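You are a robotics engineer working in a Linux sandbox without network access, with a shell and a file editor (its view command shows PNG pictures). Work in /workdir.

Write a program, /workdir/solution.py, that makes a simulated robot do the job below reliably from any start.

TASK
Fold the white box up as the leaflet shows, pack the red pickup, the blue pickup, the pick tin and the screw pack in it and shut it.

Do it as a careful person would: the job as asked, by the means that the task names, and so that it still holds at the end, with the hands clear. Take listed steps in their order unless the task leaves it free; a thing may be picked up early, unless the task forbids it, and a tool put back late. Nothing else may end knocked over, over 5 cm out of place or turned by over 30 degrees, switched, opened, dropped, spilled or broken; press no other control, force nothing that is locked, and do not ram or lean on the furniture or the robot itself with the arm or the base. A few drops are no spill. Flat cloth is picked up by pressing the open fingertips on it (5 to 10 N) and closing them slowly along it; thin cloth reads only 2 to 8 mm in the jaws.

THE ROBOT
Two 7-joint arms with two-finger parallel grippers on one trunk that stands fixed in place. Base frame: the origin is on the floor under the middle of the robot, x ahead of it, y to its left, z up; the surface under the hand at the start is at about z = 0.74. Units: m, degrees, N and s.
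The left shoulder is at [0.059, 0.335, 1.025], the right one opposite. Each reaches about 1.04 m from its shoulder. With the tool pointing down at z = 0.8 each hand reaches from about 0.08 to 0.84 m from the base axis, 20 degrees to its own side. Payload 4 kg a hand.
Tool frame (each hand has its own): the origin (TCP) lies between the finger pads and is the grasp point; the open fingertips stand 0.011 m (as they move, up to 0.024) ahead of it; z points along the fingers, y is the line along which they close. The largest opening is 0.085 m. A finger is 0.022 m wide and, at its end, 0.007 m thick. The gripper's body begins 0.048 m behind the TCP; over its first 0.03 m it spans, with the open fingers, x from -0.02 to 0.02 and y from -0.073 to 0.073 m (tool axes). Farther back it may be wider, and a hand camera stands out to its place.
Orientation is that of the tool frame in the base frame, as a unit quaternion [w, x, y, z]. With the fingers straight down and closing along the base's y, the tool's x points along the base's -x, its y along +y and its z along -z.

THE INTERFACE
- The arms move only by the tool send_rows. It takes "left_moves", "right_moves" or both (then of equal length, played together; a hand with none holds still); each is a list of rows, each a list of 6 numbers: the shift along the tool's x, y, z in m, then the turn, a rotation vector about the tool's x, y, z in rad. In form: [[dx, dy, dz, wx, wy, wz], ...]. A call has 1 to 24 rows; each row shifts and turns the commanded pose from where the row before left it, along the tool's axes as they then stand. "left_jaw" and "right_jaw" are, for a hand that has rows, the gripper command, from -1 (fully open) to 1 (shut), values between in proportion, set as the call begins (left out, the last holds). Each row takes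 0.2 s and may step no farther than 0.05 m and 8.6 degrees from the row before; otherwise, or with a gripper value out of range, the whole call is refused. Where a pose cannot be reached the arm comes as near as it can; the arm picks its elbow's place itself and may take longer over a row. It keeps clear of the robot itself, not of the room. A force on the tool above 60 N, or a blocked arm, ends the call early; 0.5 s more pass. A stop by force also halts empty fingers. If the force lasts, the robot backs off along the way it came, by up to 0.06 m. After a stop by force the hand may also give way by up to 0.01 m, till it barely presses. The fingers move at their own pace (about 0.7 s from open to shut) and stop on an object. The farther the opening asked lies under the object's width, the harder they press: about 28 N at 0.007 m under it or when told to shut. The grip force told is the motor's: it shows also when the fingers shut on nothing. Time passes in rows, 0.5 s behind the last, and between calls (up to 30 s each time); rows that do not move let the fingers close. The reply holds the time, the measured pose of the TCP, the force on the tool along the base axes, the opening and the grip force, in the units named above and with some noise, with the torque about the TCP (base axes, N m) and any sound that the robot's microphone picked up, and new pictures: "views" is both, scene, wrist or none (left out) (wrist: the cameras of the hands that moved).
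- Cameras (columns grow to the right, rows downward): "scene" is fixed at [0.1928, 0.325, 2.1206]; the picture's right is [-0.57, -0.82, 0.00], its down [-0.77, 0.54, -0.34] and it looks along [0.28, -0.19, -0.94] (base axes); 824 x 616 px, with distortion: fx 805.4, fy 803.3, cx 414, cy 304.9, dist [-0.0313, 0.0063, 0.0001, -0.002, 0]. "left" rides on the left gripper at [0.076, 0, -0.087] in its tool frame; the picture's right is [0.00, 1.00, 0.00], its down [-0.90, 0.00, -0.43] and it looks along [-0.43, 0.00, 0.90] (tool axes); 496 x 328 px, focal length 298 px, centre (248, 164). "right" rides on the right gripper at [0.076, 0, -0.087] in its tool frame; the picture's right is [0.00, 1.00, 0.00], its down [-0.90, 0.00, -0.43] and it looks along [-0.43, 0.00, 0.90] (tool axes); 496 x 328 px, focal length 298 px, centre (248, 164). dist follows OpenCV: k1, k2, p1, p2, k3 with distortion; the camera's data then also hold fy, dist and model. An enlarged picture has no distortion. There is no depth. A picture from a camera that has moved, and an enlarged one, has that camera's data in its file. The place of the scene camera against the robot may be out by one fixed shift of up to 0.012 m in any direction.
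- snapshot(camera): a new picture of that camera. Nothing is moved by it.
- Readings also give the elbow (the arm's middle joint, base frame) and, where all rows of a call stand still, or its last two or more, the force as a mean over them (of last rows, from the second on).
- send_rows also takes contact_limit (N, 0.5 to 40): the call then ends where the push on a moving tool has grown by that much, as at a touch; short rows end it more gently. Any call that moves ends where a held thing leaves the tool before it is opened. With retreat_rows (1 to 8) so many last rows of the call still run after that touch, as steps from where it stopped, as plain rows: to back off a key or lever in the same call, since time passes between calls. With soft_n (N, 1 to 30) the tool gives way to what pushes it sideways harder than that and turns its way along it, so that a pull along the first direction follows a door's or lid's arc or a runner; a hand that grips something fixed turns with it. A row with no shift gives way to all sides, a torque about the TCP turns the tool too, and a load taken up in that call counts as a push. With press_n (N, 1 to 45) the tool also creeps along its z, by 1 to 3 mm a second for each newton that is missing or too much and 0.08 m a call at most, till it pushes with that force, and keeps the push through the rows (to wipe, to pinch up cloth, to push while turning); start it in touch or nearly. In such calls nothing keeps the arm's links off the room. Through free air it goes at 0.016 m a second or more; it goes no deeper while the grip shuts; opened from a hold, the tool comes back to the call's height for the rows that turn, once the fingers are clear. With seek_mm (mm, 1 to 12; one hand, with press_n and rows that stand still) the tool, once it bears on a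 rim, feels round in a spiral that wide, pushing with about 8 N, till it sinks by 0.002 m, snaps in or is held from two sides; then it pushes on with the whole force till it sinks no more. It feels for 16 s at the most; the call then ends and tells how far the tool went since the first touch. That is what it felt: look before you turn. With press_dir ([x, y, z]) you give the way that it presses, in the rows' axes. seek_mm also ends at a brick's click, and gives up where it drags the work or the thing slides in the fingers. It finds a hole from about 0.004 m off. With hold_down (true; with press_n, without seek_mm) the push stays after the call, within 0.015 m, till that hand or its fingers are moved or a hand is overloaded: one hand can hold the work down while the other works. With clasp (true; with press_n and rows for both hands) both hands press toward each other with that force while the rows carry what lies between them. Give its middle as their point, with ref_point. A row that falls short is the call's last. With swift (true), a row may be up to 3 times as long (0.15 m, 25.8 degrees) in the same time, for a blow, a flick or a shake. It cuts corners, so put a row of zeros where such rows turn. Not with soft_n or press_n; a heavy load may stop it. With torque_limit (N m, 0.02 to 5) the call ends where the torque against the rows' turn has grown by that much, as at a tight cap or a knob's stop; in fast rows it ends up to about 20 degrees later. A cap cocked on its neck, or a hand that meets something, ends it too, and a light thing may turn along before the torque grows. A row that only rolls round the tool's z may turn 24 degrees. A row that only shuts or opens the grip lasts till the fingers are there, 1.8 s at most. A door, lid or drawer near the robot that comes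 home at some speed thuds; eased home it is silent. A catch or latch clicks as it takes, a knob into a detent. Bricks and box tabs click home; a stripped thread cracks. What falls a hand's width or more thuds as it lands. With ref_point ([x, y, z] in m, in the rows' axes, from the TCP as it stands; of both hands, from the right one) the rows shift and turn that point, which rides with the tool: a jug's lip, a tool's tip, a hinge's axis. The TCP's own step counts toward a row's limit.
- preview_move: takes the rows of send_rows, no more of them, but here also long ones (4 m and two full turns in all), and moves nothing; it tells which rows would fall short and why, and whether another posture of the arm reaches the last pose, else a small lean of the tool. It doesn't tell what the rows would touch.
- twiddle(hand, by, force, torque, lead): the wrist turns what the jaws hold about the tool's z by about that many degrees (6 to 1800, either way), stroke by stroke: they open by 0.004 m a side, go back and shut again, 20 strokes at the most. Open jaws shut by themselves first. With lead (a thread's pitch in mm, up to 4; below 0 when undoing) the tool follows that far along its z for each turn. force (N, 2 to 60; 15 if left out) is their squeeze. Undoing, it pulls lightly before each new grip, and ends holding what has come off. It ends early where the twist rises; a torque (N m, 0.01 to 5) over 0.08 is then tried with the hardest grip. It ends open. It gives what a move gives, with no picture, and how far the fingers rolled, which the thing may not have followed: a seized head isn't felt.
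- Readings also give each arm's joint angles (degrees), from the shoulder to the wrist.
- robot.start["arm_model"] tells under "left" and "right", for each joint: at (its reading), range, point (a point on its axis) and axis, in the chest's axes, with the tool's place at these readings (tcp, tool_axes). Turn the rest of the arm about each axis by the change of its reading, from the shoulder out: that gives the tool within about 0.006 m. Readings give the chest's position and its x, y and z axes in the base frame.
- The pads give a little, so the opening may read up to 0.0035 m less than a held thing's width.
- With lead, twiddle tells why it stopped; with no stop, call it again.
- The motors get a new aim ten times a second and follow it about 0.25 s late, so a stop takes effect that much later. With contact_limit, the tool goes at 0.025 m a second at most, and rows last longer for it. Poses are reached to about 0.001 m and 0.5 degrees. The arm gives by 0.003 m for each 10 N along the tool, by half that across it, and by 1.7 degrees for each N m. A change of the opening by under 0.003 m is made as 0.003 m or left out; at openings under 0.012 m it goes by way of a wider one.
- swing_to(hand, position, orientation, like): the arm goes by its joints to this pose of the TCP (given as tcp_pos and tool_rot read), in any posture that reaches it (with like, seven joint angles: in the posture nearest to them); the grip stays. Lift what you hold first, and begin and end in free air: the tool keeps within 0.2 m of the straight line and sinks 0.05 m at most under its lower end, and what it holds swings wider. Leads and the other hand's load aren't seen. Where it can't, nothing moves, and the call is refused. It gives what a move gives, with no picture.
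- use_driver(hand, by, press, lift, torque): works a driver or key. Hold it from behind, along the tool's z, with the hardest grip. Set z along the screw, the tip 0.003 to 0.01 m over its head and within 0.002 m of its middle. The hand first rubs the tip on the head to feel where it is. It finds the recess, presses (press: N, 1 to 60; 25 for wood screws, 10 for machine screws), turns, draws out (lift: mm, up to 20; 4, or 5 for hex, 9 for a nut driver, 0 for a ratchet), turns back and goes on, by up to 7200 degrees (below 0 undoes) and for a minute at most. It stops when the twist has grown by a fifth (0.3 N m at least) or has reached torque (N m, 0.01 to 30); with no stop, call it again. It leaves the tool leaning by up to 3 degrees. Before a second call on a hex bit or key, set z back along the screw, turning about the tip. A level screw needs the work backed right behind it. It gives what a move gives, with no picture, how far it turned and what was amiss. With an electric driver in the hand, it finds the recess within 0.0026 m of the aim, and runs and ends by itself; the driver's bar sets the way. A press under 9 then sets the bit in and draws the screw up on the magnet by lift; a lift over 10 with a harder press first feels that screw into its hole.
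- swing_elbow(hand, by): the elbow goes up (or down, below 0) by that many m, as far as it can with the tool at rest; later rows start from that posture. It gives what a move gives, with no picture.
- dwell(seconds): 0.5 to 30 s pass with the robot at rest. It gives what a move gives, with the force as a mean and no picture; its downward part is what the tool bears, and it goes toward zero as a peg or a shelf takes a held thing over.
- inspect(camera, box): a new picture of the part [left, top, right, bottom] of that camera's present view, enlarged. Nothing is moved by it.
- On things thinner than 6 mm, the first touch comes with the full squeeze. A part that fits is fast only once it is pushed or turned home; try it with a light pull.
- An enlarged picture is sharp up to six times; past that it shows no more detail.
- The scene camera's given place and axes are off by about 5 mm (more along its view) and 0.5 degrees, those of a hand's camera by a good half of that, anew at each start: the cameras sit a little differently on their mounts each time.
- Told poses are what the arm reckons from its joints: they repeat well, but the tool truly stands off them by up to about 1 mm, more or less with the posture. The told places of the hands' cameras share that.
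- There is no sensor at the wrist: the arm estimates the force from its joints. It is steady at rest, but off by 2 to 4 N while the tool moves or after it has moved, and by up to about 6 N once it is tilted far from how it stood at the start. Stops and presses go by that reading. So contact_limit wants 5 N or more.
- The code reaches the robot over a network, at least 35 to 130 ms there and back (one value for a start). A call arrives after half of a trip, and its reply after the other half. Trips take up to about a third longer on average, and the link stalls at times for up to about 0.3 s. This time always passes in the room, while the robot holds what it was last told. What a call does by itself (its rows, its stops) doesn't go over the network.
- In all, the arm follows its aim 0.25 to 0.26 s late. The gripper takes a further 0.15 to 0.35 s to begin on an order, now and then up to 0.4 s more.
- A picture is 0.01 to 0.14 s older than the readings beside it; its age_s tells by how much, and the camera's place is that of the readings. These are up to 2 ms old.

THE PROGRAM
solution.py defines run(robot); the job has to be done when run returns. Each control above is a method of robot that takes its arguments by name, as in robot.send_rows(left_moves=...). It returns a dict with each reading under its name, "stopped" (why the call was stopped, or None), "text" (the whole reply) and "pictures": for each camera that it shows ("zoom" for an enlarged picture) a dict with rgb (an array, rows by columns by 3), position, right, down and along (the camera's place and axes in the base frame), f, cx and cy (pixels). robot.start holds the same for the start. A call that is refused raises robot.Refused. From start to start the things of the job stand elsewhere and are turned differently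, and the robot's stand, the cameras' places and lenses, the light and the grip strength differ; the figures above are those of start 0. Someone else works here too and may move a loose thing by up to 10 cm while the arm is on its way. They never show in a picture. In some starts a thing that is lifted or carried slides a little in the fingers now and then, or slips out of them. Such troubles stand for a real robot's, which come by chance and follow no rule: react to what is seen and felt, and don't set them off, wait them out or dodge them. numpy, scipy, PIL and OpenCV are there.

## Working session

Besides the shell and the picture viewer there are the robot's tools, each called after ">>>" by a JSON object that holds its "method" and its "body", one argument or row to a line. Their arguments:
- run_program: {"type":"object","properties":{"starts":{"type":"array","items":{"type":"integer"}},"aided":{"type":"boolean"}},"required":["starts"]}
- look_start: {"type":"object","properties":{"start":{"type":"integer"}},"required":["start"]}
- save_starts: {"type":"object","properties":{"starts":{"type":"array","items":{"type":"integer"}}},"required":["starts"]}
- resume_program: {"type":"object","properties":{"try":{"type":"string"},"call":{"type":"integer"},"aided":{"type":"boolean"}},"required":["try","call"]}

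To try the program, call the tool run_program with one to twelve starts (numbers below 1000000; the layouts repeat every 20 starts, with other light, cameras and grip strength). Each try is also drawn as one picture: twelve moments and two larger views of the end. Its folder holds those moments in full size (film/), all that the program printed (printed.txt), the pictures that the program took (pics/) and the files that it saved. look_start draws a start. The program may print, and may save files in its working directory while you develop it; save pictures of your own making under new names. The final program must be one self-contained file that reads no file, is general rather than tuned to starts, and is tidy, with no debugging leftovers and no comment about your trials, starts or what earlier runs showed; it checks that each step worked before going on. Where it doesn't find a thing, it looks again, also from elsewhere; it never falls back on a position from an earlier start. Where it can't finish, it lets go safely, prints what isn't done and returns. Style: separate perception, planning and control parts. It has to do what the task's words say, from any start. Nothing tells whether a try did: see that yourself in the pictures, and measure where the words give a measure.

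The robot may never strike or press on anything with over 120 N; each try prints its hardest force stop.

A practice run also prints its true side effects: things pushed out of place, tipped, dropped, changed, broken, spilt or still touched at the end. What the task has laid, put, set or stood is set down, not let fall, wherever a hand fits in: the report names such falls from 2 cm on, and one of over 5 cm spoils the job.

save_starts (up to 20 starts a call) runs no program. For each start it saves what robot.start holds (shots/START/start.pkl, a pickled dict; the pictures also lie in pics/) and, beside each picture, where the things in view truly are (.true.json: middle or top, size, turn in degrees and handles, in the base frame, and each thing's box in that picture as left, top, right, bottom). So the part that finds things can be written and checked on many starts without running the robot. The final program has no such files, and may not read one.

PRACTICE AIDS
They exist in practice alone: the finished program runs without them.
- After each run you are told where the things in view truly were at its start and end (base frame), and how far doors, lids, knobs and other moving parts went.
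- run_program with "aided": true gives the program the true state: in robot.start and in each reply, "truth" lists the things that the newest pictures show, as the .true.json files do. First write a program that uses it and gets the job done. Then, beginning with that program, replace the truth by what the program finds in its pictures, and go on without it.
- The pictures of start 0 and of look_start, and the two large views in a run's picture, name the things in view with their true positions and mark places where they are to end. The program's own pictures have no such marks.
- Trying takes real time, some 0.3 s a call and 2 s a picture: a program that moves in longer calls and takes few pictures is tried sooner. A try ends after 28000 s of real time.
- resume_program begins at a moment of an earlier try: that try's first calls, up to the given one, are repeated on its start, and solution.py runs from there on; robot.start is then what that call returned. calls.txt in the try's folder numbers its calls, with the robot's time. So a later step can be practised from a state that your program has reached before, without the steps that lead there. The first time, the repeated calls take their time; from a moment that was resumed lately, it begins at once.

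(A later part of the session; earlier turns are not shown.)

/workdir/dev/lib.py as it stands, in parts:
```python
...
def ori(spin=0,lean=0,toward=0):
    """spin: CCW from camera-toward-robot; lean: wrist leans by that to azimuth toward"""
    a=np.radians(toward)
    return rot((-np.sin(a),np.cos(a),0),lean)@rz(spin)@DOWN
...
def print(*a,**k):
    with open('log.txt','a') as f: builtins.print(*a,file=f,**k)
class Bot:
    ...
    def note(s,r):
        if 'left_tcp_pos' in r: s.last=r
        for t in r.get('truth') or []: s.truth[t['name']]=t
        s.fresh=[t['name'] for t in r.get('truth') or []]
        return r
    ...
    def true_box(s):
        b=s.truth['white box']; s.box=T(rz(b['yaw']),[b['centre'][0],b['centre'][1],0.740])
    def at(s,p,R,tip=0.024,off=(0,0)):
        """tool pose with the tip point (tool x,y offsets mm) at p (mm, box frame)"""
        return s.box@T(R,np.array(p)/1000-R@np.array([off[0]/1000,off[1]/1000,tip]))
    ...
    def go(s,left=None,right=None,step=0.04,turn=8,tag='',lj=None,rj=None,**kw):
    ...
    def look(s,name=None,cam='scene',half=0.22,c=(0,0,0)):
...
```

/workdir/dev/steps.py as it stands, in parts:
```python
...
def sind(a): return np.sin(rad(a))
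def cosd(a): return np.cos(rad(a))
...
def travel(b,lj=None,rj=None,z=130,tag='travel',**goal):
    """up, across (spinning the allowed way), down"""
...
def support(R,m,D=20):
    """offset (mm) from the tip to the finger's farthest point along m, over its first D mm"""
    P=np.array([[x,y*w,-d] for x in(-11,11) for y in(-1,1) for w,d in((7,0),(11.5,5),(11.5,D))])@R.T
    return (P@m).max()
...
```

```bash
cd /workdir; cat dev/steps.py; cat dev/e1.py; cat mk pr; ls runs tools; cat tools/sheet.py
```

```text
S=np.sin; C=np.cos; rad=np.radians
def sind(a): return np.sin(rad(a))
def cosd(a): return np.cos(rad(a))
def spin_of(M):
    z=M[:3,2]; ax=np.cross(z,[0,0,-1]); n=np.linalg.norm(ax)
    R=(Rot.from_rotvec(ax/n*np.arctan2(n,-z[2])).as_matrix() if n>1e-9 else np.eye(3))@M[:3,:3]
    return np.degrees(np.arctan2(-R[1,0],-R[0,0]))
def wrap_spin(h,s): return (s+20)%360-20 if h=='left' else (s-60)%360-300
def travel(b,lj=None,rj=None,z=130,tag='travel',**goal):
    """up, across (spinning the allowed way), down"""
    W={}
    for h,G in goal.items():
        A=b.cmd[h]; ta=A[:3,3]+A[:3,2]*.024; tg=G[:3,3]+G[:3,2]*.024
        H=max(0.74+z/1000,min(ta[2],tg[2]))
        A1=A.copy(); A1[2,3]+=max(0,H-ta[2]); G1=G.copy(); G1[2,3]+=max(0,H-tg[2])
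        s0,s1=wrap_spin(h,spin_of(A)),wrap_spin(h,spin_of(G))
        G0=G1.copy(); G0[:3,:3]=G1[:3,:3]@rz(s1-s0)
        mid=[]
        for t in (.25,.5,.75,1):
            M=interp(A1,G0,t); M[:3,:3]=M[:3,:3]@rz(-(s1-s0)*t); mid.append(M)
        W[h]=[A1]+mid+[G]
    return b.go(**W,lj=lj,rj=rj,tag=tag)
def shift(b,h,d):
    M=b.cmd[h].copy(); M[:3,3]+=b.box[:3,:3]@np.array(d)/1000; return M
def hold(b,h,xy,R,n=35,z0=3):
    f0=b.force(h)[2]
    b.go(**{h:b.at((*xy,z0-8),R)},contact_limit=6,step=0.002,tag='touch')
    b.go(**{h:shift(b,h,(0,0,-8))},step=0.003,tag='press')
    f=b.force(h)[2]-f0
    b.go(**{h:shift(b,h,(0,0,-np.clip(8*(n/max(f,8)-1),-4,20)))},step=0.003,tag='press')
def support(R,m,D=20):
    """offset (mm) from the tip to the finger's farthest point along m, over its first D mm"""
    P=np.array([[x,y*w,-d] for x in(-11,11) for y in(-1,1) for w,d in((7,0),(11.5,5),(11.5,D))])@R.T
    return (P@m).max()
def side(b,sg,w,o,RW,RO):
    y=0
    travel(b,lj=1,rj=1,**{o:b.at((-sg*35,y,18),RO),w:b.at((sg*152,y,10),RW)})
    b.go(**{w:b.at((sg*152,y,-5),RW)},contact_limit=6,step=0.002,tag='table')
    z=b.tip(w)[2]
    hold(b,o,(-sg*35,y),RO,38)
    x=145
    arc=lambda a,pre:b.at((sg*(x-48.5+(48.5-pre)*cosd(a)),y,z+(48.5-pre)*sind(a)),RW)
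    H0=b.cmd[o].copy(); H1=shift(b,o,(sg*8,0,0))
    b.go(**{w:[arc(0,0),arc(0,13)],o:[H0,H1]},step=0.003,tag='load')
    x=sg*b.tip(w)[0]
    b.go(**{w:[arc(a,13) for a in (5,10,15,20,25,30,35,40)]+[arc(40,13)]*8},step=0.003,tag='lift')
    b.go(**{w:[arc(40,-6),b.at((sg*(x+6),y,z+25),RW),b.at((sg*(x+6),y,z+2),RW)],o:[H0]},step=0.01,tag='rel')
    H=86.5
    def P(a,r=36):
        if a<90: return b.at((sg*(H+48.5*cosd(a)+1.5*sind(a)+11-np.interp(a,[15,40,80],[10,8,0])),y,max(z+2,1.5+48.5*sind(a)-13)),RW)
        return b.at((sg*(H+r*cosd(a)+1.5*sind(a)+11),y,1.5+r*sind(a)-1.5*cosd(a)),RW)
    b.go(**{w:[P(a) for a in range(15,46,10)]},step=0.005,tag='fold')
    b.go(**{w:[P(a) for a in range(57,148,10)]},step=0.007,tag='fold')
    b.note(b.r.dwell(seconds=5)); b.n+=1; b.log('held',[w])
    b.go(**{w:[P(120),P(100),b.at((sg*118,y,38),RW),b.at((sg*118,y,70),RW)]},step=0.01,tag='rel')
def ear(b,sg,end,w,R,s=82,top=140,r=40):
    u=np.array([sg*cosd(s),0,sind(s)]); nin=np.array([-sg*sind(s),0,cosd(s)]); e0=np.array([0,end,0.])
    def P(a,gap=0):
        d=e0*cosd(a)+nin*sind(a); m=-e0*sind(a)+nin*cosd(a)
        p=np.array([sg*86.5,end*73.2,1.5])+u*27+d*r
        return b.at(p-m*(1.5+gap+support(R,m)),R)
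    travel(b,z=75,**{w:P(-5,5)})
    b.go(**{w:[P(a) for a in range(0,top+1,10)]},step=0.008,tag='ear')
    b.note(b.r.dwell(seconds=5)); b.n+=1; b.log('held',[w])
    G=P(65); G[2,3]+=0.04
    b.go(**{w:[P(a) for a in range(top-15,64,-15)]+[P(65),G]},step=0.012,tag='rel')
def chain(f,t,i,r):
    d=lambda a:np.array([0,-cosd(a),sind(a)])
    a=f+t+i
    return np.array([0,-76.5,1.5])+48.2*d(f)+7*d(f+t)+r*d(a), np.array([0,sind(a),cosd(a)])
def run(robot):
    b=Bot(robot); b.true_box(); b.watch=['front wall','wall top','inner wall','left side','left front ear']
    R=ori(-90); w='right'
    travel(b,z=60,right=b.at((0,-193,8),R))
    z=0.5
    arc=lambda a,pre:b.at((0,-76.5-11-(100-pre)*cosd(a),z+(100-pre)*sind(a)),R)
    b.go(right=[b.at((0,-193,z),R),arc(0,8)],step=0.003,tag='load')
    for a in (10,20,30):
        b.go(right=[arc(a-5,9),arc(a,9)],step=0.004,tag='lift')
    b.go(right=[arc(30,9)]*8,tag='wait')
    b.go(right=[arc(30,-10),b.at((0,-195,40),R),b.at((0,-195,2),R)],step=0.01,tag='rel')
    P=lambda a:b.at((0,-76.5-100*cosd(a)-12+np.interp(a,[10,40,80],[8,6,0]),max(2,100*sind(a)-18)),R)
    b.go(right=[P(a) for a in range(10,41,10)],step=0.007,tag='fold')
    b.go(right=[P(a) for a in range(50,71,10)],step=0.007,tag='fold')
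    b.go(right=[P(a) for a in range(80,91,10)],step=0.007,tag='fold')
    b.look('a',c=(0,-60,30),half=0.16)
    def Q(th):
        p,m=chain(90,th*.55,th*.45,30); return b.at(p-m*(1.5+support(R,m,5)),R)
    for th in (20,40,60,80,100,120):
        b.go(right=[Q(th-10),Q(th)],step=0.005,tag=f'th{th}')
    b.note(robot.dwell(seconds=5)); b.n+=1
    b.look('b',c=(0,-60,30),half=0.16)
    b.go(right=[Q(100),Q(80),Q(60),Q(40),b.at((0,-110,110),R),b.at((0,-160,130),R)],step=0.01,tag='rel')
    b.look('c',c=(0,-60,30),half=0.16)
#!/bin/bash
cd /workdir; cat dev/lib.py "$@" > solution.py; python3 -m py_compile solution.py
#!/bin/bash
d=$(ls -d /workdir/runs/* | sort -V | tail -1); cut -c1-${2:-200} $d/log.txt | sed 's/stopped in row \([0-9]*\) ([a-z ]*): the force on the tool changed by[a-z ]\{0,9\}/STOP\1 /; s/left /l./g; s/right /r./g; s/ w0.0//g' | grep -E "${1:-.}"
runs:
002_start2
003_start2
004_start2
005_start2
006_start2
007_start2
008_start2
009_start2
010_start2
011_start2
012_start2
013_start2
014_start2
015_start2
016_start2
017_start2

tools:
geo.py
ov.py
rect.py
sheet.py
import sys,glob,cv2,numpy as np,os
# sheet.py [run-prefix|last] pattern cols width
d=sorted(glob.glob('/workdir/runs/*'),key=lambda s:int(os.path.basename(s).split('_')[0]))[-1] if sys.argv[1]=='last' else glob.glob('/workdir/runs/'+sys.argv[1]+'_*')[0]
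pat=sys.argv[2] if len(sys.argv)>2 else 'v_*'; cols=int(sys.argv[3]) if len(sys.argv)>3 else 3; w=int(sys.argv[4]) if len(sys.argv)>4 else 500
fs=sorted(sum([glob.glob(d+'/'+p) for p in pat.split(',')],[])); fs=[f for f in fs if f[-3:] in('jpg','png')]
h=w*3//4; o=np.zeros((h*((len(fs)+cols-1)//cols),w*cols,3),np.uint8)
for i,f in enumerate(fs):
    m=cv2.imread(f); k=min(w/m.shape[1],h/m.shape[0]); m=cv2.resize(m,None,fx=k,fy=k,interpolation=cv2.INTER_AREA)[:h,:w]
    cv2.putText(m,os.path.basename(f)[:-4],(4,16),0,.55,(0,255,255),2); o[h*(i//cols):h*(i//cols)+m.shape[0],w*(i%cols):w*(i%cols)+m.shape[1]]=m
cv2.imwrite('/tmp/a.jpg',o,[1,88]); print(d,len(fs))
```

View /workdir/start0/pics/000_scene.png

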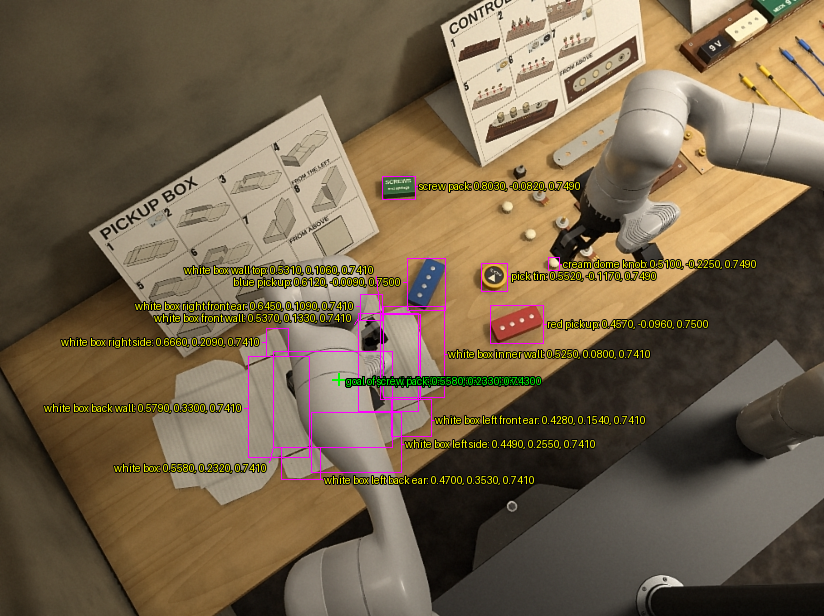

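```bash
cd /workdir; ./pr | tail -40; python3 tools/sheet.py last 'v_*' 3 520; ls runs/017_start2; tail -5 runs/017_start2/calls.txt | cut -c1-200; ls pics
```

```text
1 travel r [-0.1 -193.2 8.0] e[-0.1 -0.2 0.0] 0.2d F[0.6 -1.7 -0.8]  front wall=0 wall top=-0 inner wall=-0 l.side=75
2 load r [-0.2 -188.1 1.0] e[-0.2 -8.6 0.5] 1.0d F[-1.9 -10.9 2.1]  front wall=-0 wall top=-0 inner wall=-0 l.side=75 l.front ear=79
3 lift r [0.0 -186.4 14.8] e[0.0 -9.2 -1.5] 1.1d F[-0.7 -11.5 0.6]  front wall=3 wall top=5 inner wall=5 l.side=75 l.front ear=79
4 lift r [0.5 -181.4 31.2] e[0.5 -8.4 -0.4] 1.0d F[-0.2 -10.1 0.8]  front wall=6 wall top=12 inner wall=11 l.side=75 l.front ear=79
5 lift r [0.8 -171.9 46.3] e[0.8 -5.6 0.3] 0.7d F[-0.9 -8.8 -0.7]  front wall=10 wall top=22 inner wall=14 l.side=75 l.front ear=79
6 wait r [0.7 -171.3 46.7] e[0.7 -5.0 0.7] 0.5d F[-1.2 -8.2 -0.8]  front wall=10 wall top=23 inner wall=14 l.side=75 l.front ear=79
7 rel r [-0.0 -195.6 2.4] e[-0.0 -0.6 0.4] 0.2d F[0.6 -0.6 -0.5]  front wall=0 wall top=6 inner wall=-1 l.side=75 l.front ear=79
8 fold r [0.1 -162.3 47.7] e[0.1 -3.1 1.4] 0.5d F[-2.6 -6.9 1.9]  front wall=5 wall top=42 inner wall=14 l.side=75 l.front ear=79
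9 fold r [0.1 -122.6 76.6] e[0.1 -1.4 0.6] 0.3d F[-0.8 -3.6 -0.1]  front wall=33 wall top=53 inner wall=13 l.side=75 l.front ear=79
10 fold r [0.2 -88.8 83.1] e[0.2 -0.3 1.1] 0.2d F[2.7 -3.3 1.7]  front wall=55 wall top=58 inner wall=12 l.side=75 l.front ear=79
    {'inner wall': 11.6, 'back wall': 0.0, 'wall top': 58.2, 'front wall': 54.6, 'r.back ear': -1.1, 'l.front ear': 79.1, 'l.back ear': -0.7, 'r.front ear': 78.8, 'r.side': 74.7, 'le
13 th20 r [0.1 -76.0 89.7] e[0.1 0.0 0.9] 0.2d F[-1.0 -2.3 0.6]  front wall=69 wall top=49 inner wall=8 l.side=75 l.front ear=83
14 th40 r [-0.1 -62.2 86.4] e[-0.1 0.0 0.8] 0.1d F[-0.0 -1.6 0.6]  front wall=77 wall top=51 inner wall=8 l.side=75 l.front ear=85
15 th60 r [0.2 -49.5 78.8] e[0.2 0.7 2.2] 0.3d F[-0.5 -2.1 2.3]  front wall=83 wall top=55 inner wall=10 l.side=76 l.front ear=96
16 th80 r [-0.2 -41.1 67.8] e[-0.2 1.6 4.5] 0.5d F[0.1 -1.5 5.4]  front wall=87 wall top=62 inner wall=13 l.side=79 l.front ear=104
17 th100 r [0.0 -37.5 56.9] e[0.0 3.1 5.0] 0.6d F[0.0 -0.1 7.3]  front wall=88 wall top=73 inner wall=14 l.side=84 l.front ear=108
18 th120 r [-0.0 -38.3 49.5] e[-0.0 2.4 5.9] 0.3d F[-2.0 0.5 7.4]  front wall=86 wall top=87 inner wall=12 l.side=90 l.front ear=103
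    {'inner wall': 10.7, 'back wall': 0.0, 'wall top': 89.4, 'front wall': 86.3, 'l.front ear': 103.3, 'r.front ear': 104.2, 'r.back ear': -1.1, 'l.back ear': -0.7, 'l.side': 90.3, 'r
21 rel r [0.3 -160.3 130.7] e[0.3 -0.3 0.7] 0.2d F[-0.2 -1.1 -1.8]  front wall=48 wall top=50 inner wall=1 l.side=80
    {'back wall': 0.0, 'r.back ear': -1.1, 'l.back ear': -0.7, 'inner wall': 1.3, 'r.side': 79.2, 'l.side': 80.0, 'wall top': 50.5, 'lid': -0.0, 'front wall': 48.4, 'r.front ear': 78
/workdir/runs/017_start2 3
calls.txt
film
film.png
log.txt
pics
printed.txt
solution.py
v_012_a.jpg
v_020_b.jpg
v_022_c.jpg
58 147.5 s send_rows
59 153.0 s dwell
60 153.1 s inspect
61 157.5 s send_rows
62 157.5 s inspect
```

View /tmp/a.jpg

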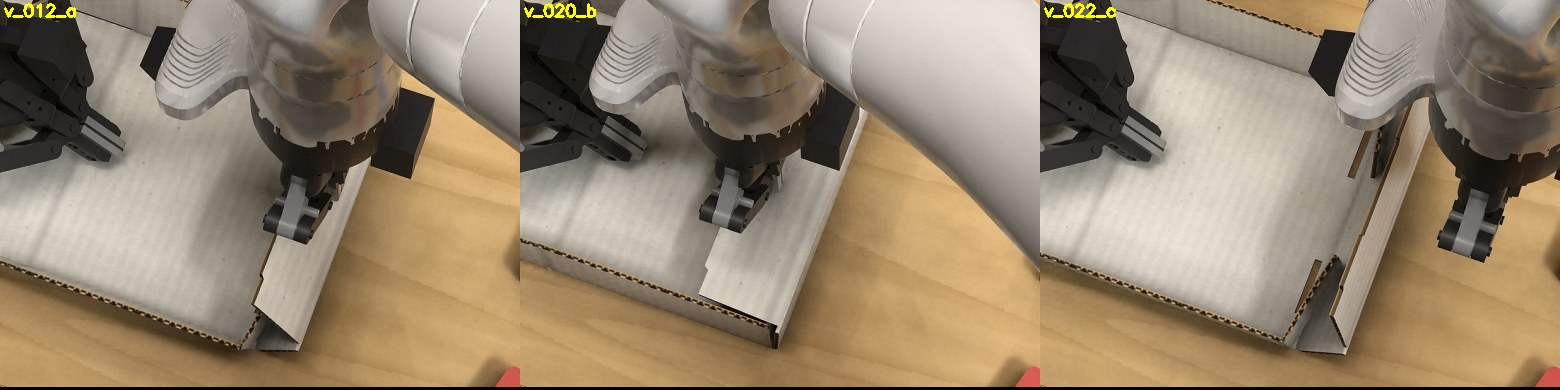

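```bash
cd /workdir; python3 - <<'E'
import json
t=json.load(open('shots/2/pics/000_scene.true.json'))
for x in t['things']: print(x)
E
cat runs/017_start2/printed.txt | head -30
```

```text
{'name': 'white box', 'centre': [0.504, 0.146, 0.741], 'size': [0.173, 0.153, 0.003], 'yaw': -2.0, 'tilt': 0, 'foot_top_z': [0.74, 0.743], 'box': [276, 242, 432, 397]}
{'name': 'red pickup', 'centre': [0.416, -0.113, 0.75], 'size': [0.089, 0.038, 0.021], 'yaw': 70.0, 'tilt': 0, 'foot_top_z': [0.74, 0.761], 'box': [494, 402, 570, 470]}
{'name': 'white box inside', 'top': [0.504, 0.147, 0.743], 'size': [0.146, 0.116], 'yaw': -2.0}
{'name': 'blue pickup', 'centre': [0.518, -0.115, 0.75], 'size': [0.089, 0.038, 0.021], 'yaw': 83.0, 'tilt': 0, 'foot_top_z': [0.74, 0.761], 'box': [515, 332, 592, 388]}
{'name': 'pick tin', 'centre': [0.604, -0.086, 0.749], 'size': [0.048, 0.048, 0.019], 'yaw': -160.0, 'tilt': 0, 'foot_top_z': [0.74, 0.759], 'box': [529, 275, 566, 312]}
{'name': 'screw pack', 'centre': [0.676, -0.196, 0.749], 'size': [0.06, 0.036, 0.019], 'yaw': 71.0, 'tilt': 0, 'foot_top_z': [0.74, 0.759], 'box': [611, 244, 666, 293]}
{'name': 'cream dome knob', 'centre': [0.51, -0.275, 0.749], 'size': [0.02, 0.02, 0.018], 'yaw': 90.0, 'tilt': 0, 'foot_top_z': [0.74, 0.758], 'box': [664, 392, 684, 411]}
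{'name': 'white box back wall', 'centre': [0.508, 0.246, 0.741], 'moves': 'turns', 'axis': [1.0, -0.04, 0.0], 'pivot': [0.507, 0.222, 0.741], 'now': -0.0, 'shut_open': [90.0, 0.0], 'box': [242, 232, 326, 358]}
{'name': 'control pot', 'centre': [0.489, -0.341, 0.756], 'size': [0.024, 0.037, 0.032], 'yaw': -82.0, 'tilt': 0, 'foot_top_z': [0.74, 0.772], 'box': [711, 418, 733, 448]}
{'name': 'cream dome knob', 'centre': [0.58, -0.275, 0.749], 'size': [0.02, 0.02, 0.018], 'yaw': 90.0, 'tilt': 0, 'foot_top_z': [0.74, 0.758], 'box': [675, 342, 694, 359]}
{'name': 'white box left back ear', 'centre': [0.397, 0.25, 0.741], 'handles': [[0.408, 0.27, 0.741]], 'moves': 'turns', 'axis': [1.0, -0.04, 0.0], 'pivot': [0.395, 0.223, 0.741], 'now': 0.0, 'shut_open': [90.0, 0.0], 'box': [229, 347, 278, 391]}
{'name': 'control pot', 'centre': [0.559, -0.338, 0.756], 'size': [0.024, 0.037, 0.032], 'yaw': -102.0, 'tilt': 0, 'foot_top_z': [0.74, 0.772], 'box': [720, 366, 742, 395]}
{'name': 'white box lid', 'centre': [0.512, 0.342, 0.741], 'moves': 'turns', 'axis': [1.0, -0.04, 0.0], 'pivot': [0.509, 0.27, 0.741], 'now': 0.0, 'shut_open': [90.0, 0.0], 'box': [144, 204, 292, 343]}
{'name': 'white box left lid wing', 'centre': [0.412, 0.349, 0.741], 'handles': [[0.398, 0.361, 0.741]], 'moves': 'turns', 'axis': [0.04, 1.0, 0.0], 'pivot': [0.43, 0.345, 0.741], 'now': 0.0, 'shut_open': [90.0, 0.0], 'box': [146, 311, 239, 359]}
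{'name': 'white box left side', 'centre': [0.393, 0.15, 0.741], 'moves': 'turns', 'axis': [0.04, 1.0, 0.0], 'pivot': [0.417, 0.149, 0.741], 'now': 0.0, 'shut_open': [90.0, 0.0], 'box': [263, 359, 386, 431]}
{'name': 'white box right back ear', 'centre': [0.618, 0.241, 0.741], 'handles': [[0.615, 0.262, 0.741]], 'moves': 'turns', 'axis': [1.0, -0.04, 0.0], 'pivot': [0.618, 0.214, 0.741], 'now': 0.0, 'shut_open': [90.0, 0.0], 'box': [292, 207, 340, 241]}
```

```bash
cd /workdir; cat > dev/e2.py <<'E'
def chain(f,t,i,r):
    d=lambda a:np.array([0,-cosd(a),sind(a)])
    a=f+t+i
    return np.array([0,-76.5,1.5])+48.2*d(f)+7*d(f+t)+r*d(a), np.array([0,sind(a),cosd(a)])
def run(robot):
    b=Bot(robot); b.true_box(); b.watch=['front wall','wall top','inner wall','left side','left front ear','right front ear']
    R=ori(-90); w='right'
    b.look()
    def Q(i):
        p,m=chain(90,90,i,30); return b.at(p-m*(1.5+support(R,m,5)),R)
    for i in (10,20,30,40,50,60,70,80,90,100):
        b.go(right=[Q(i-5),Q(i)],step=0.003,tag=f'i{i}')
        if i in(30,60,100): b.look('b',c=(0,-60,30),half=0.16)
    b.note(robot.dwell(seconds=5)); b.n+=1
    b.go(right=[Q(80),Q(60),Q(40),Q(20),b.at((0,-30,110),R),b.at((0,-160,130),R)],step=0.01,tag='rel')
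    b.look('c',c=(0,-60,30),half=0.16)
E
./mk dev/steps.py dev/e2.py
```

```text
(no output)
```

>>> {"method": "resume_program", "body": {
  "try": "017_start2",
  "call": 58,
  "aided": true
}}

```text
start 2: the program ran to its end; ended at 169 s after 19 calls; force stops 0; side effects: order box is still touched; picture: runs/018_start2/film.png
truly, at the start (base frame, m): white box middle [0.504, 0.146, 0.741], turned -2.0 degrees; red pickup middle [0.416, -0.113, 0.75], turned 70.0 degrees; white box inside top [0.504, 0.147, 0.743], turned -2.0 degrees; blue pickup middle [0.518, -0.115, 0.75], turned 83.0 degrees; pick tin middle [0.604, -0.086, 0.749], turned -160.0 degrees; screw pack middle [0.676, -0.196, 0.749], turned 71.0 degrees; cream dome knob middle [0.51, -0.275, 0.749], turned 90.0 degrees; white box back wall middle [0.508, 0.246, 0.741], turned to -0.0 degrees (shut 90.0, open 0.0); control pot middle [0.489, -0.341, 0.756], turned -82.0 degrees; cream dome knob middle [0.58, -0.275, 0.749], turned 90.0 degrees; white box left back ear middle [0.397, 0.25, 0.741], turned to 0.0 degrees (shut 90.0, open 0.0); control pot middle [0.559, -0.338, 0.756], turned -102.0 degrees; white box lid middle [0.512, 0.342, 0.741], turned to 0.0 degrees (shut 90.0, open 0.0); white box left lid wing middle [0.412, 0.349, 0.741], turned to 0.0 degrees (shut 90.0, open 0.0); white box left side middle [0.393, 0.15, 0.741], turned to 0.0 degrees (shut 90.0, open 0.0); white box right back ear middle [0.618, 0.241, 0.741], turned to 0.0 degrees (shut 90.0, open 0.0)
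truly, at the end (base frame, m): white box middle [0.508, 0.144, 0.741], turned -3.0 degrees; red pickup middle [0.416, -0.113, 0.75], turned 70.0 degrees; white box inside top [0.508, 0.146, 0.743], turned -3.0 degrees; blue pickup middle [0.518, -0.115, 0.75], turned 83.0 degrees; pick tin middle [0.604, -0.086, 0.749], turned -160.0 degrees; screw pack middle [0.676, -0.196, 0.749], turned 71.0 degrees; white box back wall middle [0.513, 0.245, 0.742], turned to 0.2 degrees (shut 90.0, open 0.0); white box right back ear middle [0.604, 0.24, 0.765], turned to -1.1 degrees (shut 90.0, open 0.0); white box left back ear middle [0.422, 0.249, 0.765], turned to -0.7 degrees (shut 90.0, open 0.0); white box right side middle [0.599, 0.14, 0.765], turned to 79.2 degrees (shut 90.0, open 0.0); white box left side middle [0.417, 0.149, 0.765], turned to 80.0 degrees (shut 90.0, open 0.0); white box wall top middle [0.502, 0.039, 0.782], turned to 52.1 degrees (shut 90.0, open 0.0); white box inner wall middle [0.503, 0.06, 0.796], turned to 49.9 degrees (shut 90.0, open 0.0); white box lid middle [0.518, 0.34, 0.742], turned to -0.2 degrees (shut 90.0, open 0.0); white box front wall middle [0.503, 0.053, 0.76], turned to 50.9 degrees (shut 90.0, open 0.0); white box left front ear middle [0.441, 0.069, 0.77], turned to 79.4 degrees (shut 90.0, open 0.0)
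truly, parts that move: white box back wall turns from 90 (shut) to 0 (open) degrees: -0 at the start, -0 to 0.2 on the way, 0.2 at the end; white box left back ear turns from 90 (shut) to 0 (open) degrees: 0 at the start, -0.7 to 0 on the way, -0.7 at the end; white box lid turns from 90 (shut) to 0 (open) degrees: 0 at the start, -0.2 to 0 on the way, -0.2 at the end; white box left lid wing turns from 90 (shut) to 0 (open) degrees: 0 at the start, 0 to 0 on the way, 0 at the end; white box left side turns from 90 (shut) to 0 (open) degrees: 0 at the start, 0 to 91.7 on the way, 80 at the end; white box right back ear turns from 90 (shut) to 0 (open) degrees: 0 at the start, -1.1 to 0 on the way, -1.1 at the end; white box inner wall turns from 90 (shut) to 0 (open) degrees: -0 at the start, -1.3 to 87.3 on the way, 49.9 at the end; white box wall top turns from 90 (shut) to 0 (open) degrees: -0 at the start, -0 to 91.8 on the way, 52.1 at the end
```

```bash
cd /workdir; ./pr . 230; python3 tools/sheet.py last 'v_*' 4 420
```

```text
    {'inner wall': 12.0, 'back wall': 0.0, 'wall top': 87.1, 'front wall': 86.3, 'l.front ear': 103.3, 'r.front ear': 104.3, 'r.back ear': -1.1, 'l.back ear': -0.7, 'l.side': 89.7, 'r.side': 89.7} [([0.508, 0.
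3 i10 r [-0.9 -39.2 48.8] e[-0.9 0.2 1.0] 0.4d F[-2.8 1.4 7.7]  front wall=86 wall top=88 inner wall=12 l.side=90 l.front ear=104 r.front ear=104
4 i20 r [-0.9 -39.3 46.9] e[-0.9 0.2 2.5] 0.4d F[-3.1 0.3 10.8]  front wall=86 wall top=92 inner wall=12 l.side=92 l.front ear=102 r.front ear=103
5 i30 r [-0.8 -39.3 46.6] e[-0.8 0.7 5.8] 0.3d F[-4.5 -1.1 16.5]  front wall=86 wall top=92 inner wall=12 l.side=92 l.front ear=102 r.front ear=103
    {'inner wall': 12.1, 'back wall': 0.0, 'wall top': 91.8, 'front wall': 86.4, 'l.front ear': 102.3, 'r.front ear': 103.2, 'r.back ear': -1.1, 'l.back ear': -0.7, 'l.side': 91.6, 'r.side': 91.7} [([0.508, 0.
7 i40 r [-0.8 -39.3 46.4] e[-0.8 1.7 9.4] 0.3d F[-5.7 -1.3 20.6]  front wall=86 wall top=92 inner wall=13 l.side=92 l.front ear=102 r.front ear=103
8 i50 r [-0.5 -39.4 46.2] e[-0.5 3.2 13.1] 0.5d F[-5.7 -0.7 25.7]  front wall=86 wall top=91 inner wall=14 l.side=92 l.front ear=102 r.front ear=102
9 i60 r [-0.6 -39.5 46.0] e[-0.6 5.5 16.8] 0.9d F[-6.3 1.6 29.0]  front wall=86 wall top=91 inner wall=15 l.side=92 l.front ear=102 r.front ear=102
    {'inner wall': 14.9, 'wall top': 90.9, 'back wall': 0.0, 'front wall': 86.5, 'l.front ear': 101.6, 'r.front ear': 102.0, 'r.back ear': -1.1, 'l.back ear': -0.7, 'l.side': 91.7, 'r.side': 91.7} [([0.508, 0.
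11 i70 r [-0.8 -39.8 45.6] e[-0.8 8.3 20.0] 1.1d F[-6.3 4.0 33.6]  front wall=86 wall top=90 inner wall=17 l.side=92 l.front ear=101 r.front ear=101
12 i80 r [-0.8 -40.0 45.1] e[-0.8 12.2 22.8] 1.7d F[-6.0 8.0 36.5]  front wall=86 wall top=89 inner wall=20 l.side=92 l.front ear=100 r.front ear=101
13 i90 r [-0.5 -40.3 44.5] e[-0.5 16.7 24.8] 2.0d F[-4.7 14.1 37.7]  front wall=86 wall top=87 inner wall=24 l.side=92 l.front ear=100 r.front ear=100
14 i100 r [-1.1 -52.6 21.0] e[-1.1 9.2 3.1] 1.2d F[1.9 10.8 7.5]  front wall=89 wall top=80 inner wall=86 l.side=91 l.front ear=90 r.front ear=90
    {'inner wall': 86.5, 'wall top': 80.5, 'front wall': 88.6, 'back wall': 0.2, 'l.front ear': 89.6, 'r.front ear': 89.6, 'r.back ear': -1.1, 'l.back ear': -0.7, 'l.side': 91.1, 'r.side': 91.1} [([0.508, 0.14
18 rel r [-0.5 -162.1 124.8] e[-0.5 -2.1 -5.2] 0.2d F[-0.6 -0.3 -1.0]  front wall=51 wall top=52 inner wall=50 l.side=80 l.front ear=79
    {'back wall': 0.2, 'r.back ear': -1.1, 'l.back ear': -0.7, 'r.side': 79.2, 'l.side': 80.0, 'wall top': 52.1, 'inner wall': 49.9, 'lid': -0.2, 'front wall': 50.9, 'l.front ear': 79.4} [([0.508, 0.144, 0.741], -
/workdir/runs/018_start2 4
```

View /tmp/a.jpg

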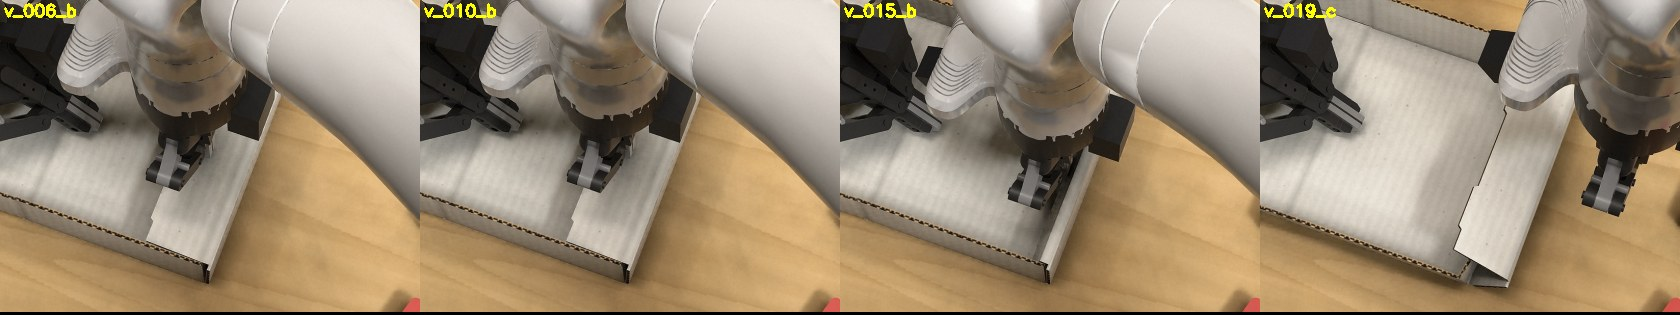

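```bash
cd /workdir
cat >> dev/steps.py <<'E'
def chain(f,t,i,r):
    d=lambda a:np.array([0,-cosd(a),sind(a)])
    a=f+t+i
    return np.array([0,-76.5,1.5])+48.2*d(f)+7*d(f+t)+r*d(a), np.array([0,sind(a),cosd(a)])
def jaw(w): return float(np.clip(1-2*w/85.3,-1,1))
E
cat > dev/e2.py <<'E'
def run(robot):
    b=Bot(robot); b.watch=['front wall','wall top','inner wall','left side','left front ear','right front ear']
    b.look(); b.true_box()
    R=ori(-90); w='right'
    travel(b,z=60,right=b.at((0,-193,8),R))
    z=0.5
    arc=lambda a,pre:b.at((0,-76.5-11-(100-pre)*cosd(a),z+(100-pre)*sind(a)),R)
    b.go(right=[b.at((0,-193,z),R),arc(0,8)],step=0.003,tag='load')
    b.go(right=[arc(a,9) for a in(5,10,15,20)]+[arc(25,12),arc(30,16),arc(35,20)]+[arc(35,20)]*8,step=0.004,tag='lift')
    b.go(right=[arc(35,-10),b.at((0,-195,40),R),b.at((0,-195,2),R)],step=0.01,tag='rel')
    def Q(f,t,i,r=36):
        p,m=chain(f,t,i,r); p=p-m*1.5
        if f+t+i<180: p=p-[0,11,0]
        else: p=p+[0,11,0]
        return b.at(p,R)
    b.go(right=[b.at((0,-180,3),R),b.at((0,-170,12),R),b.at((0,-160,24),R)],step=0.005,tag='fold')
    for s in ((8,55,12),(15,70,12),(25,80,12),(35,85,12),(45,90,12),(50,90,25),(52,90,37)):
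        b.go(right=Q(*s),step=0.005,tag=str(s))
    b.look('a',c=(0,-60,30),half=0.16)
    for p in ((0,-72,46),(0,-60,44),(0,-50,38),(0,-46,30),(0,-46,22),(0,-52,16),(0,-58,12)):
        b.go(right=b.at(p,R),step=0.004,tag=str(p))
    b.look('b',c=(0,-60,30),half=0.16)
E
./mk dev/steps.py dev/e2.py
```

```text
(no output)
```

>>> {"method": "resume_program", "body": {
  "try": "016_start2",
  "call": 40,
  "aided": true
}}

```text
start 2: the program ran to its end; ended at 152 s after 24 calls; force stops 0; side effects: order box is still touched; order box inner is still touched; picture: runs/019_start2/film.png
truly, at the start (base frame, m): white box middle [0.504, 0.146, 0.741], turned -2.0 degrees; red pickup middle [0.416, -0.113, 0.75], turned 70.0 degrees; white box inside top [0.504, 0.147, 0.743], turned -2.0 degrees; blue pickup middle [0.518, -0.115, 0.75], turned 83.0 degrees; pick tin middle [0.604, -0.086, 0.749], turned -160.0 degrees; screw pack middle [0.676, -0.196, 0.749], turned 71.0 degrees; cream dome knob middle [0.51, -0.275, 0.749], turned 90.0 degrees; white box back wall middle [0.508, 0.246, 0.741], turned to -0.0 degrees (shut 90.0, open 0.0); control pot middle [0.489, -0.341, 0.756], turned -82.0 degrees; cream dome knob middle [0.58, -0.275, 0.749], turned 90.0 degrees; white box left back ear middle [0.397, 0.25, 0.741], turned to 0.0 degrees (shut 90.0, open 0.0); control pot middle [0.559, -0.338, 0.756], turned -102.0 degrees; white box lid middle [0.512, 0.342, 0.741], turned to 0.0 degrees (shut 90.0, open 0.0); white box left lid wing middle [0.412, 0.349, 0.741], turned to 0.0 degrees (shut 90.0, open 0.0); white box left side middle [0.393, 0.15, 0.741], turned to 0.0 degrees (shut 90.0, open 0.0); white box right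 back ear middle [0.618, 0.241, 0.741], turned to 0.0 degrees (shut 90.0, open 0.0)
truly, at the end (base frame, m): white box middle [0.508, 0.146, 0.741], turned -3.0 degrees; red pickup middle [0.416, -0.113, 0.75], turned 70.0 degrees; white box inside top [0.508, 0.148, 0.743], turned -3.0 degrees; blue pickup middle [0.518, -0.115, 0.75], turned 83.0 degrees; pick tin middle [0.604, -0.086, 0.749], turned -160.0 degrees; screw pack middle [0.676, -0.196, 0.749], turned 71.0 degrees; white box inner wall middle [0.505, 0.09, 0.788], turned to 8.9 degrees (shut 90.0, open 0.0); white box wall top middle [0.503, 0.063, 0.789], turned to 95.5 degrees (shut 90.0, open 0.0); white box back wall middle [0.513, 0.247, 0.741], turned to 0.0 degrees (shut 90.0, open 0.0); white box front wall middle [0.503, 0.064, 0.765], turned to 77.7 degrees (shut 90.0, open 0.0); white box right front ear middle [0.57, 0.09, 0.765], turned to 135.3 degrees (shut 90.0, open 0.0); white box left front ear middle [0.44, 0.097, 0.765], turned to 135.4 degrees (shut 90.0, open 0.0); white box right back ear middle [0.599, 0.241, 0.765], turned to -1.1 degrees (shut 90.0, open 0.0); white box left back ear middle [0.427, 0.251, 0.765], turned to -0.7 degrees (shut 90.0, open 0.0); white box right side middle [0.593, 0.141, 0.766], turned to 92.2 degrees (shut 90.0, open 0.0); white box left side middle [0.422, 0.151, 0.766], turned to 92.2 degrees (shut 90.0, open 0.0)
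truly, parts that move: white box back wall turns from 90 (shut) to 0 (open) degrees: -0 at the start, -0 to -0 on the way, 0 at the end; white box left back ear turns from 90 (shut) to 0 (open) degrees: 0 at the start, -0.7 to 0 on the way, -0.7 at the end; white box lid turns from 90 (shut) to 0 (open) degrees: 0 at the start, 0 to 0 on the way, -0 at the end; white box left lid wing turns from 90 (shut) to 0 (open) degrees: 0 at the start, 0 to 0 on the way, 0 at the end; white box left side turns from 90 (shut) to 0 (open) degrees: 0 at the start, 0 to 92.2 on the way, 92.2 at the end; white box right back ear turns from 90 (shut) to 0 (open) degrees: 0 at the start, -1.1 to 0 on the way, -1.1 at the end; white box inner wall turns from 90 (shut) to 0 (open) degrees: -0 at the start, -0 to 16.5 on the way, 8.9 at the end; white box wall top turns from 90 (shut) to 0 (open) degrees: -0 at the start, -0 to 96.3 on the way, 95.5 at the end
```

```bash
cd /workdir; ./pr '^[0-9]' 230; python3 tools/sheet.py last 'v_*' 2 520
```

```text
3 travel r [-0.5 -193.0 8.5] e[-0.5 0.0 0.5] 0.2d F[0.6 -2.0 0.3]  front wall=0 wall top=-0 inner wall=-0 l.side=75 l.front ear=79 r.front ear=79
4 load r [-0.2 -188.1 0.7] e[-0.2 -8.6 0.2] 1.0d F[-1.8 -11.2 2.8]  front wall=-0 wall top=-0 inner wall=-0 l.side=75 l.front ear=79 r.front ear=79
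6 lift r [0.6 -156.9 49.0] e[0.6 -3.9 2.6] 0.4d F[-1.1 -7.4 3.5]  front wall=-0 wall top=52 inner wall=16 l.side=75 l.front ear=79 r.front ear=79
7 rel r [0.2 -195.4 1.8] e[0.2 -0.4 -0.2] 0.2d F[0.5 -0.6 -1.6]  front wall=-0 wall top=24 inner wall=3 l.side=75 l.front ear=79 r.front ear=79
8 fold r [0.6 -162.1 24.5] e[0.6 -2.1 0.5] 0.2d F[-0.5 -5.5 0.8]  front wall=4 wall top=46 inner wall=12 l.side=75 l.front ear=79 r.front ear=79
9 (8, 55, 12) r [-0.1 -150.2 48.9] e[-0.1 -1.0 0.1] 0.2d F[0.4 -3.5 -2.0]  front wall=16 wall top=46 inner wall=12 l.side=75 l.front ear=79 r.front ear=79
10 (15, 70, 12) r [0.1 -133.4 57.3] e[0.1 -1.7 0.4] 0.2d F[0.2 -4.6 0.5]  front wall=23 wall top=54 inner wall=14 l.side=75 l.front ear=79 r.front ear=79
11 (25, 80, 12) r [0.1 -115.4 61.6] e[0.1 -1.0 0.2] 0.1d F[1.3 -3.3 0.0]  front wall=32 wall top=68 inner wall=14 l.side=75 l.front ear=79 r.front ear=79
12 (35, 85, 12) r [0.2 -100.6 63.7] e[0.2 -0.1 0.7] 0.1d F[-0.2 -3.2 1.8]  front wall=43 wall top=74 inner wall=14 l.side=75 l.front ear=79 r.front ear=79
13 (45, 90, 12) r [0.4 -87.2 62.8] e[0.4 0.1 1.4] 0.2d F[-1.2 -3.7 2.3]  front wall=53 wall top=79 inner wall=14 l.side=75 l.front ear=80 r.front ear=80
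14 (50, 90, 25) r [0.3 -76.1 60.4] e[0.3 2.6 6.7] 0.5d F[-1.5 -2.5 9.3]  front wall=63 wall top=82 inner wall=14 l.side=76 l.front ear=96 r.front ear=96
15 (52, 90, 37) r [0.5 -73.1 52.3] e[0.5 2.6 6.4] 0.5d F[-0.2 -2.0 8.7]  front wall=62 wall top=96 inner wall=14 l.side=88 l.front ear=100 r.front ear=100
17 (0, -72, 46) r [0.4 -73.0 51.9] e[0.4 -1.0 5.9] 0.2d F[-1.7 -7.5 10.8]  front wall=62 wall top=96 inner wall=14 l.side=89 l.front ear=101 r.front ear=101
18 (0, -60, 44) r [1.7 -61.9 51.4] e[1.7 -1.9 7.4] 0.1d F[-1.1 -7.9 9.5]  front wall=69 wall top=93 inner wall=16 l.side=89 l.front ear=126 r.front ear=126
19 (0, -50, 38) r [2.0 -52.9 49.7] e[2.0 -2.9 11.7] 0.5d F[-1.8 -9.4 18.6]  front wall=77 wall top=94 inner wall=11 l.side=92 l.front ear=135 r.front ear=135
20 (0, -46, 30) r [2.8 -50.0 49.6] e[2.8 -4.0 19.6] 0.8d F[-4.9 -15.1 30.3]  front wall=77 wall top=95 inner wall=10 l.side=92 l.front ear=135 r.front ear=135
21 (0, -46, 22) r [2.9 -49.8 49.4] e[2.9 -3.8 27.4] 1.0d F[-7.8 -18.5 41.9]  front wall=77 wall top=95 inner wall=10 l.side=92 l.front ear=135 r.front ear=135
22 (0, -52, 16) r [2.9 -49.6 49.5] e[2.9 2.4 33.5] 0.9d F[-7.7 -11.8 48.2]  front wall=78 wall top=95 inner wall=9 l.side=92 l.front ear=135 r.front ear=135
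23 (0, -58, 12) r [3.0 -49.5 49.6] e[3.0 8.5 37.6] 1.2d F[-7.5 -5.7 50.7]  front wall=78 wall top=96 inner wall=9 l.side=92 l.front ear=135 r.front ear=135
/workdir/runs/019_start2 2
```

View /tmp/a.jpg

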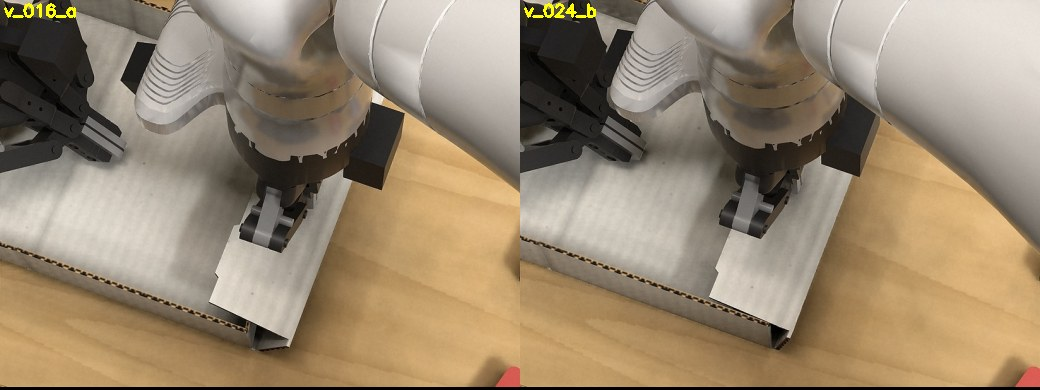

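```bash
cd /workdir
cat > dev/e2.py <<'E'
def run(robot):
    b=Bot(robot); b.watch=['front wall','wall top','inner wall','left side','left front ear','right front ear']
    b.look(); b.true_box()
    R=ori(-90); w='right'
    travel(b,z=60,right=b.at((0,-193,8),R))
    z=0.5
    arc=lambda a,pre:b.at((0,-76.5-11-(100-pre)*cosd(a),z+(100-pre)*sind(a)),R)
    b.go(right=[b.at((0,-193,z),R),arc(0,7)],step=0.003,tag='load')
    for a in (10,20,30,40,50,60):
        b.go(right=[arc(a-5,6),arc(a,6)],step=0.004,tag='lift')
    b.go(right=[arc(60,6)]*8,tag='wait')
    b.go(right=[arc(60,-10),b.at((0,-190,70),R),b.at((0,-200,20),R)],step=0.01,tag='rel')
    b.look('a',c=(0,-60,30),half=0.16)
E
./mk dev/steps.py dev/e2.py
```

```text
(no output)
```

>>> {"method": "resume_program", "body": {
  "try": "016_start2",
  "call": 40,
  "aided": true
}}

```text
start 2: the program ran to its end; ended at 140 s after 13 calls; force stops 0; side effects: order box is still touched; picture: runs/020_start2/film.png
truly, at the start (base frame, m): white box middle [0.504, 0.146, 0.741], turned -2.0 degrees; red pickup middle [0.416, -0.113, 0.75], turned 70.0 degrees; white box inside top [0.504, 0.147, 0.743], turned -2.0 degrees; blue pickup middle [0.518, -0.115, 0.75], turned 83.0 degrees; pick tin middle [0.604, -0.086, 0.749], turned -160.0 degrees; screw pack middle [0.676, -0.196, 0.749], turned 71.0 degrees; cream dome knob middle [0.51, -0.275, 0.749], turned 90.0 degrees; white box back wall middle [0.508, 0.246, 0.741], turned to -0.0 degrees (shut 90.0, open 0.0); control pot middle [0.489, -0.341, 0.756], turned -82.0 degrees; cream dome knob middle [0.58, -0.275, 0.749], turned 90.0 degrees; white box left back ear middle [0.397, 0.25, 0.741], turned to 0.0 degrees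 (shut 90.0, open 0.0); control pot middle [0.559, -0.338, 0.756], turned -102.0 degrees; white box lid middle [0.512, 0.342, 0.741], turned to 0.0 degrees (shut 90.0, open 0.0); white box left lid wing middle [0.412, 0.349, 0.741], turned to 0.0 degrees (shut 90.0, open 0.0); white box left side middle [0.393, 0.15, 0.741], turned to 0.0 degrees (shut 90.0, open 0.0); white box right back ear middle [0.618, 0.241, 0.741], turned to 0.0 degrees (shut 90.0, open 0.0)
truly, at the end (base frame, m): white box middle [0.507, 0.146, 0.741], turned -3.0 degrees; red pickup middle [0.416, -0.113, 0.75], turned 70.0 degrees; white box inside top [0.507, 0.147, 0.743], turned -3.0 degrees; blue pickup middle [0.518, -0.115, 0.75], turned 83.0 degrees; pick tin middle [0.604, -0.086, 0.749], turned -160.0 degrees; white box back wall middle [0.513, 0.246, 0.742], turned to 0.1 degrees (shut 90.0, open 0.0); white box inner wall middle [0.499, -0.009, 0.742], turned to -0.5 degrees (shut 90.0, open 0.0); white box wall top middle [0.5, 0.018, 0.742], turned to -0.6 degrees (shut 90.0, open 0.0); white box right back ear middle [0.606, 0.24, 0.764], turned to -1.1 degrees (shut 90.0, open 0.0); white box left back ear middle [0.42, 0.251, 0.765], turned to -0.7 degrees (shut 90.0, open 0.0); white box front wall middle [0.502, 0.045, 0.742], turned to 0.9 degrees (shut 90.0, open 0.0); white box right side middle [0.6, 0.14, 0.765], turned to 74.7 degrees (shut 90.0, open 0.0); white box left side middle [0.415, 0.151, 0.765], turned to 74.7 degrees (shut 90.0, open 0.0); white box lid middle [0.518, 0.342, 0.742], turned to -0.1 degrees (shut 90.0, open 0.0); white box right front ear middle [0.568, 0.063, 0.772], turned to 78.8 degrees (shut 90.0, open 0.0); white box left front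 ear middle [0.438, 0.071, 0.772], turned to 79.1 degrees (shut 90.0, open 0.0)
truly, parts that move: white box back wall turns from 90 (shut) to 0 (open) degrees: -0 at the start, -0 to 0.1 on the way, 0.1 at the end; white box left back ear turns from 90 (shut) to 0 (open) degrees: 0 at the start, -0.7 to 0 on the way, -0.7 at the end; white box lid turns from 90 (shut) to 0 (open) degrees: 0 at the start, -0.1 to 0 on the way, -0.1 at the end; white box left lid wing turns from 90 (shut) to 0 (open) degrees: 0 at the start, 0 to 0 on the way, 0 at the end; white box left side turns from 90 (shut) to 0 (open) degrees: 0 at the start, 0 to 74.7 on the way, 74.7 at the end; white box right back ear turns from 90 (shut) to 0 (open) degrees: 0 at the start, -1.1 to 0 on the way, -1.1 at the end; white box inner wall turns from 90 (shut) to 0 (open) degrees: -0 at the start, -0.5 to 12.7 on the way, -0.5 at the end; white box wall top turns from 90 (shut) to 0 (open) degrees: -0 at the start, -0.6 to 14 on the way, -0.6 at the end
```

```bash
cd /workdir; ./pr '^[0-9]' 230
```

```text
3 travel r [-0.5 -193.0 8.5] e[-0.5 0.0 0.5] 0.2d F[0.6 -2.0 0.3]  front wall=0 wall top=-0 inner wall=-0 l.side=75 l.front ear=79 r.front ear=79
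4 load r [0.3 -188.1 0.7] e[0.3 -7.6 0.2] 0.9d F[-1.9 -10.3 2.5]  front wall=-0 wall top=-0 inner wall=-0 l.side=75 l.front ear=79 r.front ear=79
5 lift r [0.3 -186.6 15.9] e[0.3 -6.5 -0.9] 0.9d F[0.1 -10.0 -0.3]  front wall=5 wall top=4 inner wall=4 l.side=75 l.front ear=79 r.front ear=79
6 lift r [0.5 -181.8 32.0] e[0.5 -6.0 -0.6] 0.7d F[-0.4 -8.3 0.4]  front wall=9 wall top=10 inner wall=9 l.side=75 l.front ear=79 r.front ear=79
7 lift r [0.9 -173.9 47.4] e[0.9 -5.0 -0.1] 0.5d F[-2.0 -5.3 -0.5]  front wall=15 wall top=14 inner wall=13 l.side=75 l.front ear=79 r.front ear=79
8 lift r [0.2 -160.0 61.7] e[0.2 -0.5 0.8] 0.2d F[1.2 -0.7 -2.4]  front wall=1 wall top=-1 inner wall=-0 l.side=75 l.front ear=79 r.front ear=79
9 lift r [-0.2 -147.9 73.0] e[-0.2 0.0 0.5] 0.2d F[0.7 -0.9 -2.2]  front wall=1 wall top=-1 inner wall=-0 l.side=75 l.front ear=79 r.front ear=79
10 lift r [0.1 -134.2 82.9] e[0.1 0.3 1.0] 0.2d F[1.4 -1.2 -0.7]  front wall=1 wall top=-1 inner wall=-0 l.side=75 l.front ear=79 r.front ear=79
11 wait r [0.2 -134.4 82.8] e[0.2 0.1 0.9] 0.2d F[1.3 -1.4 -0.6]  front wall=1 wall top=-1 inner wall=-0 l.side=75 l.front ear=79 r.front ear=79
12 rel r [-0.1 -200.3 19.8] e[-0.1 -0.3 -0.2] 0.2d F[1.8 1.3 -1.8]  front wall=1 wall top=-1 inner wall=-0 l.side=75 l.front ear=79 r.front ear=79
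```

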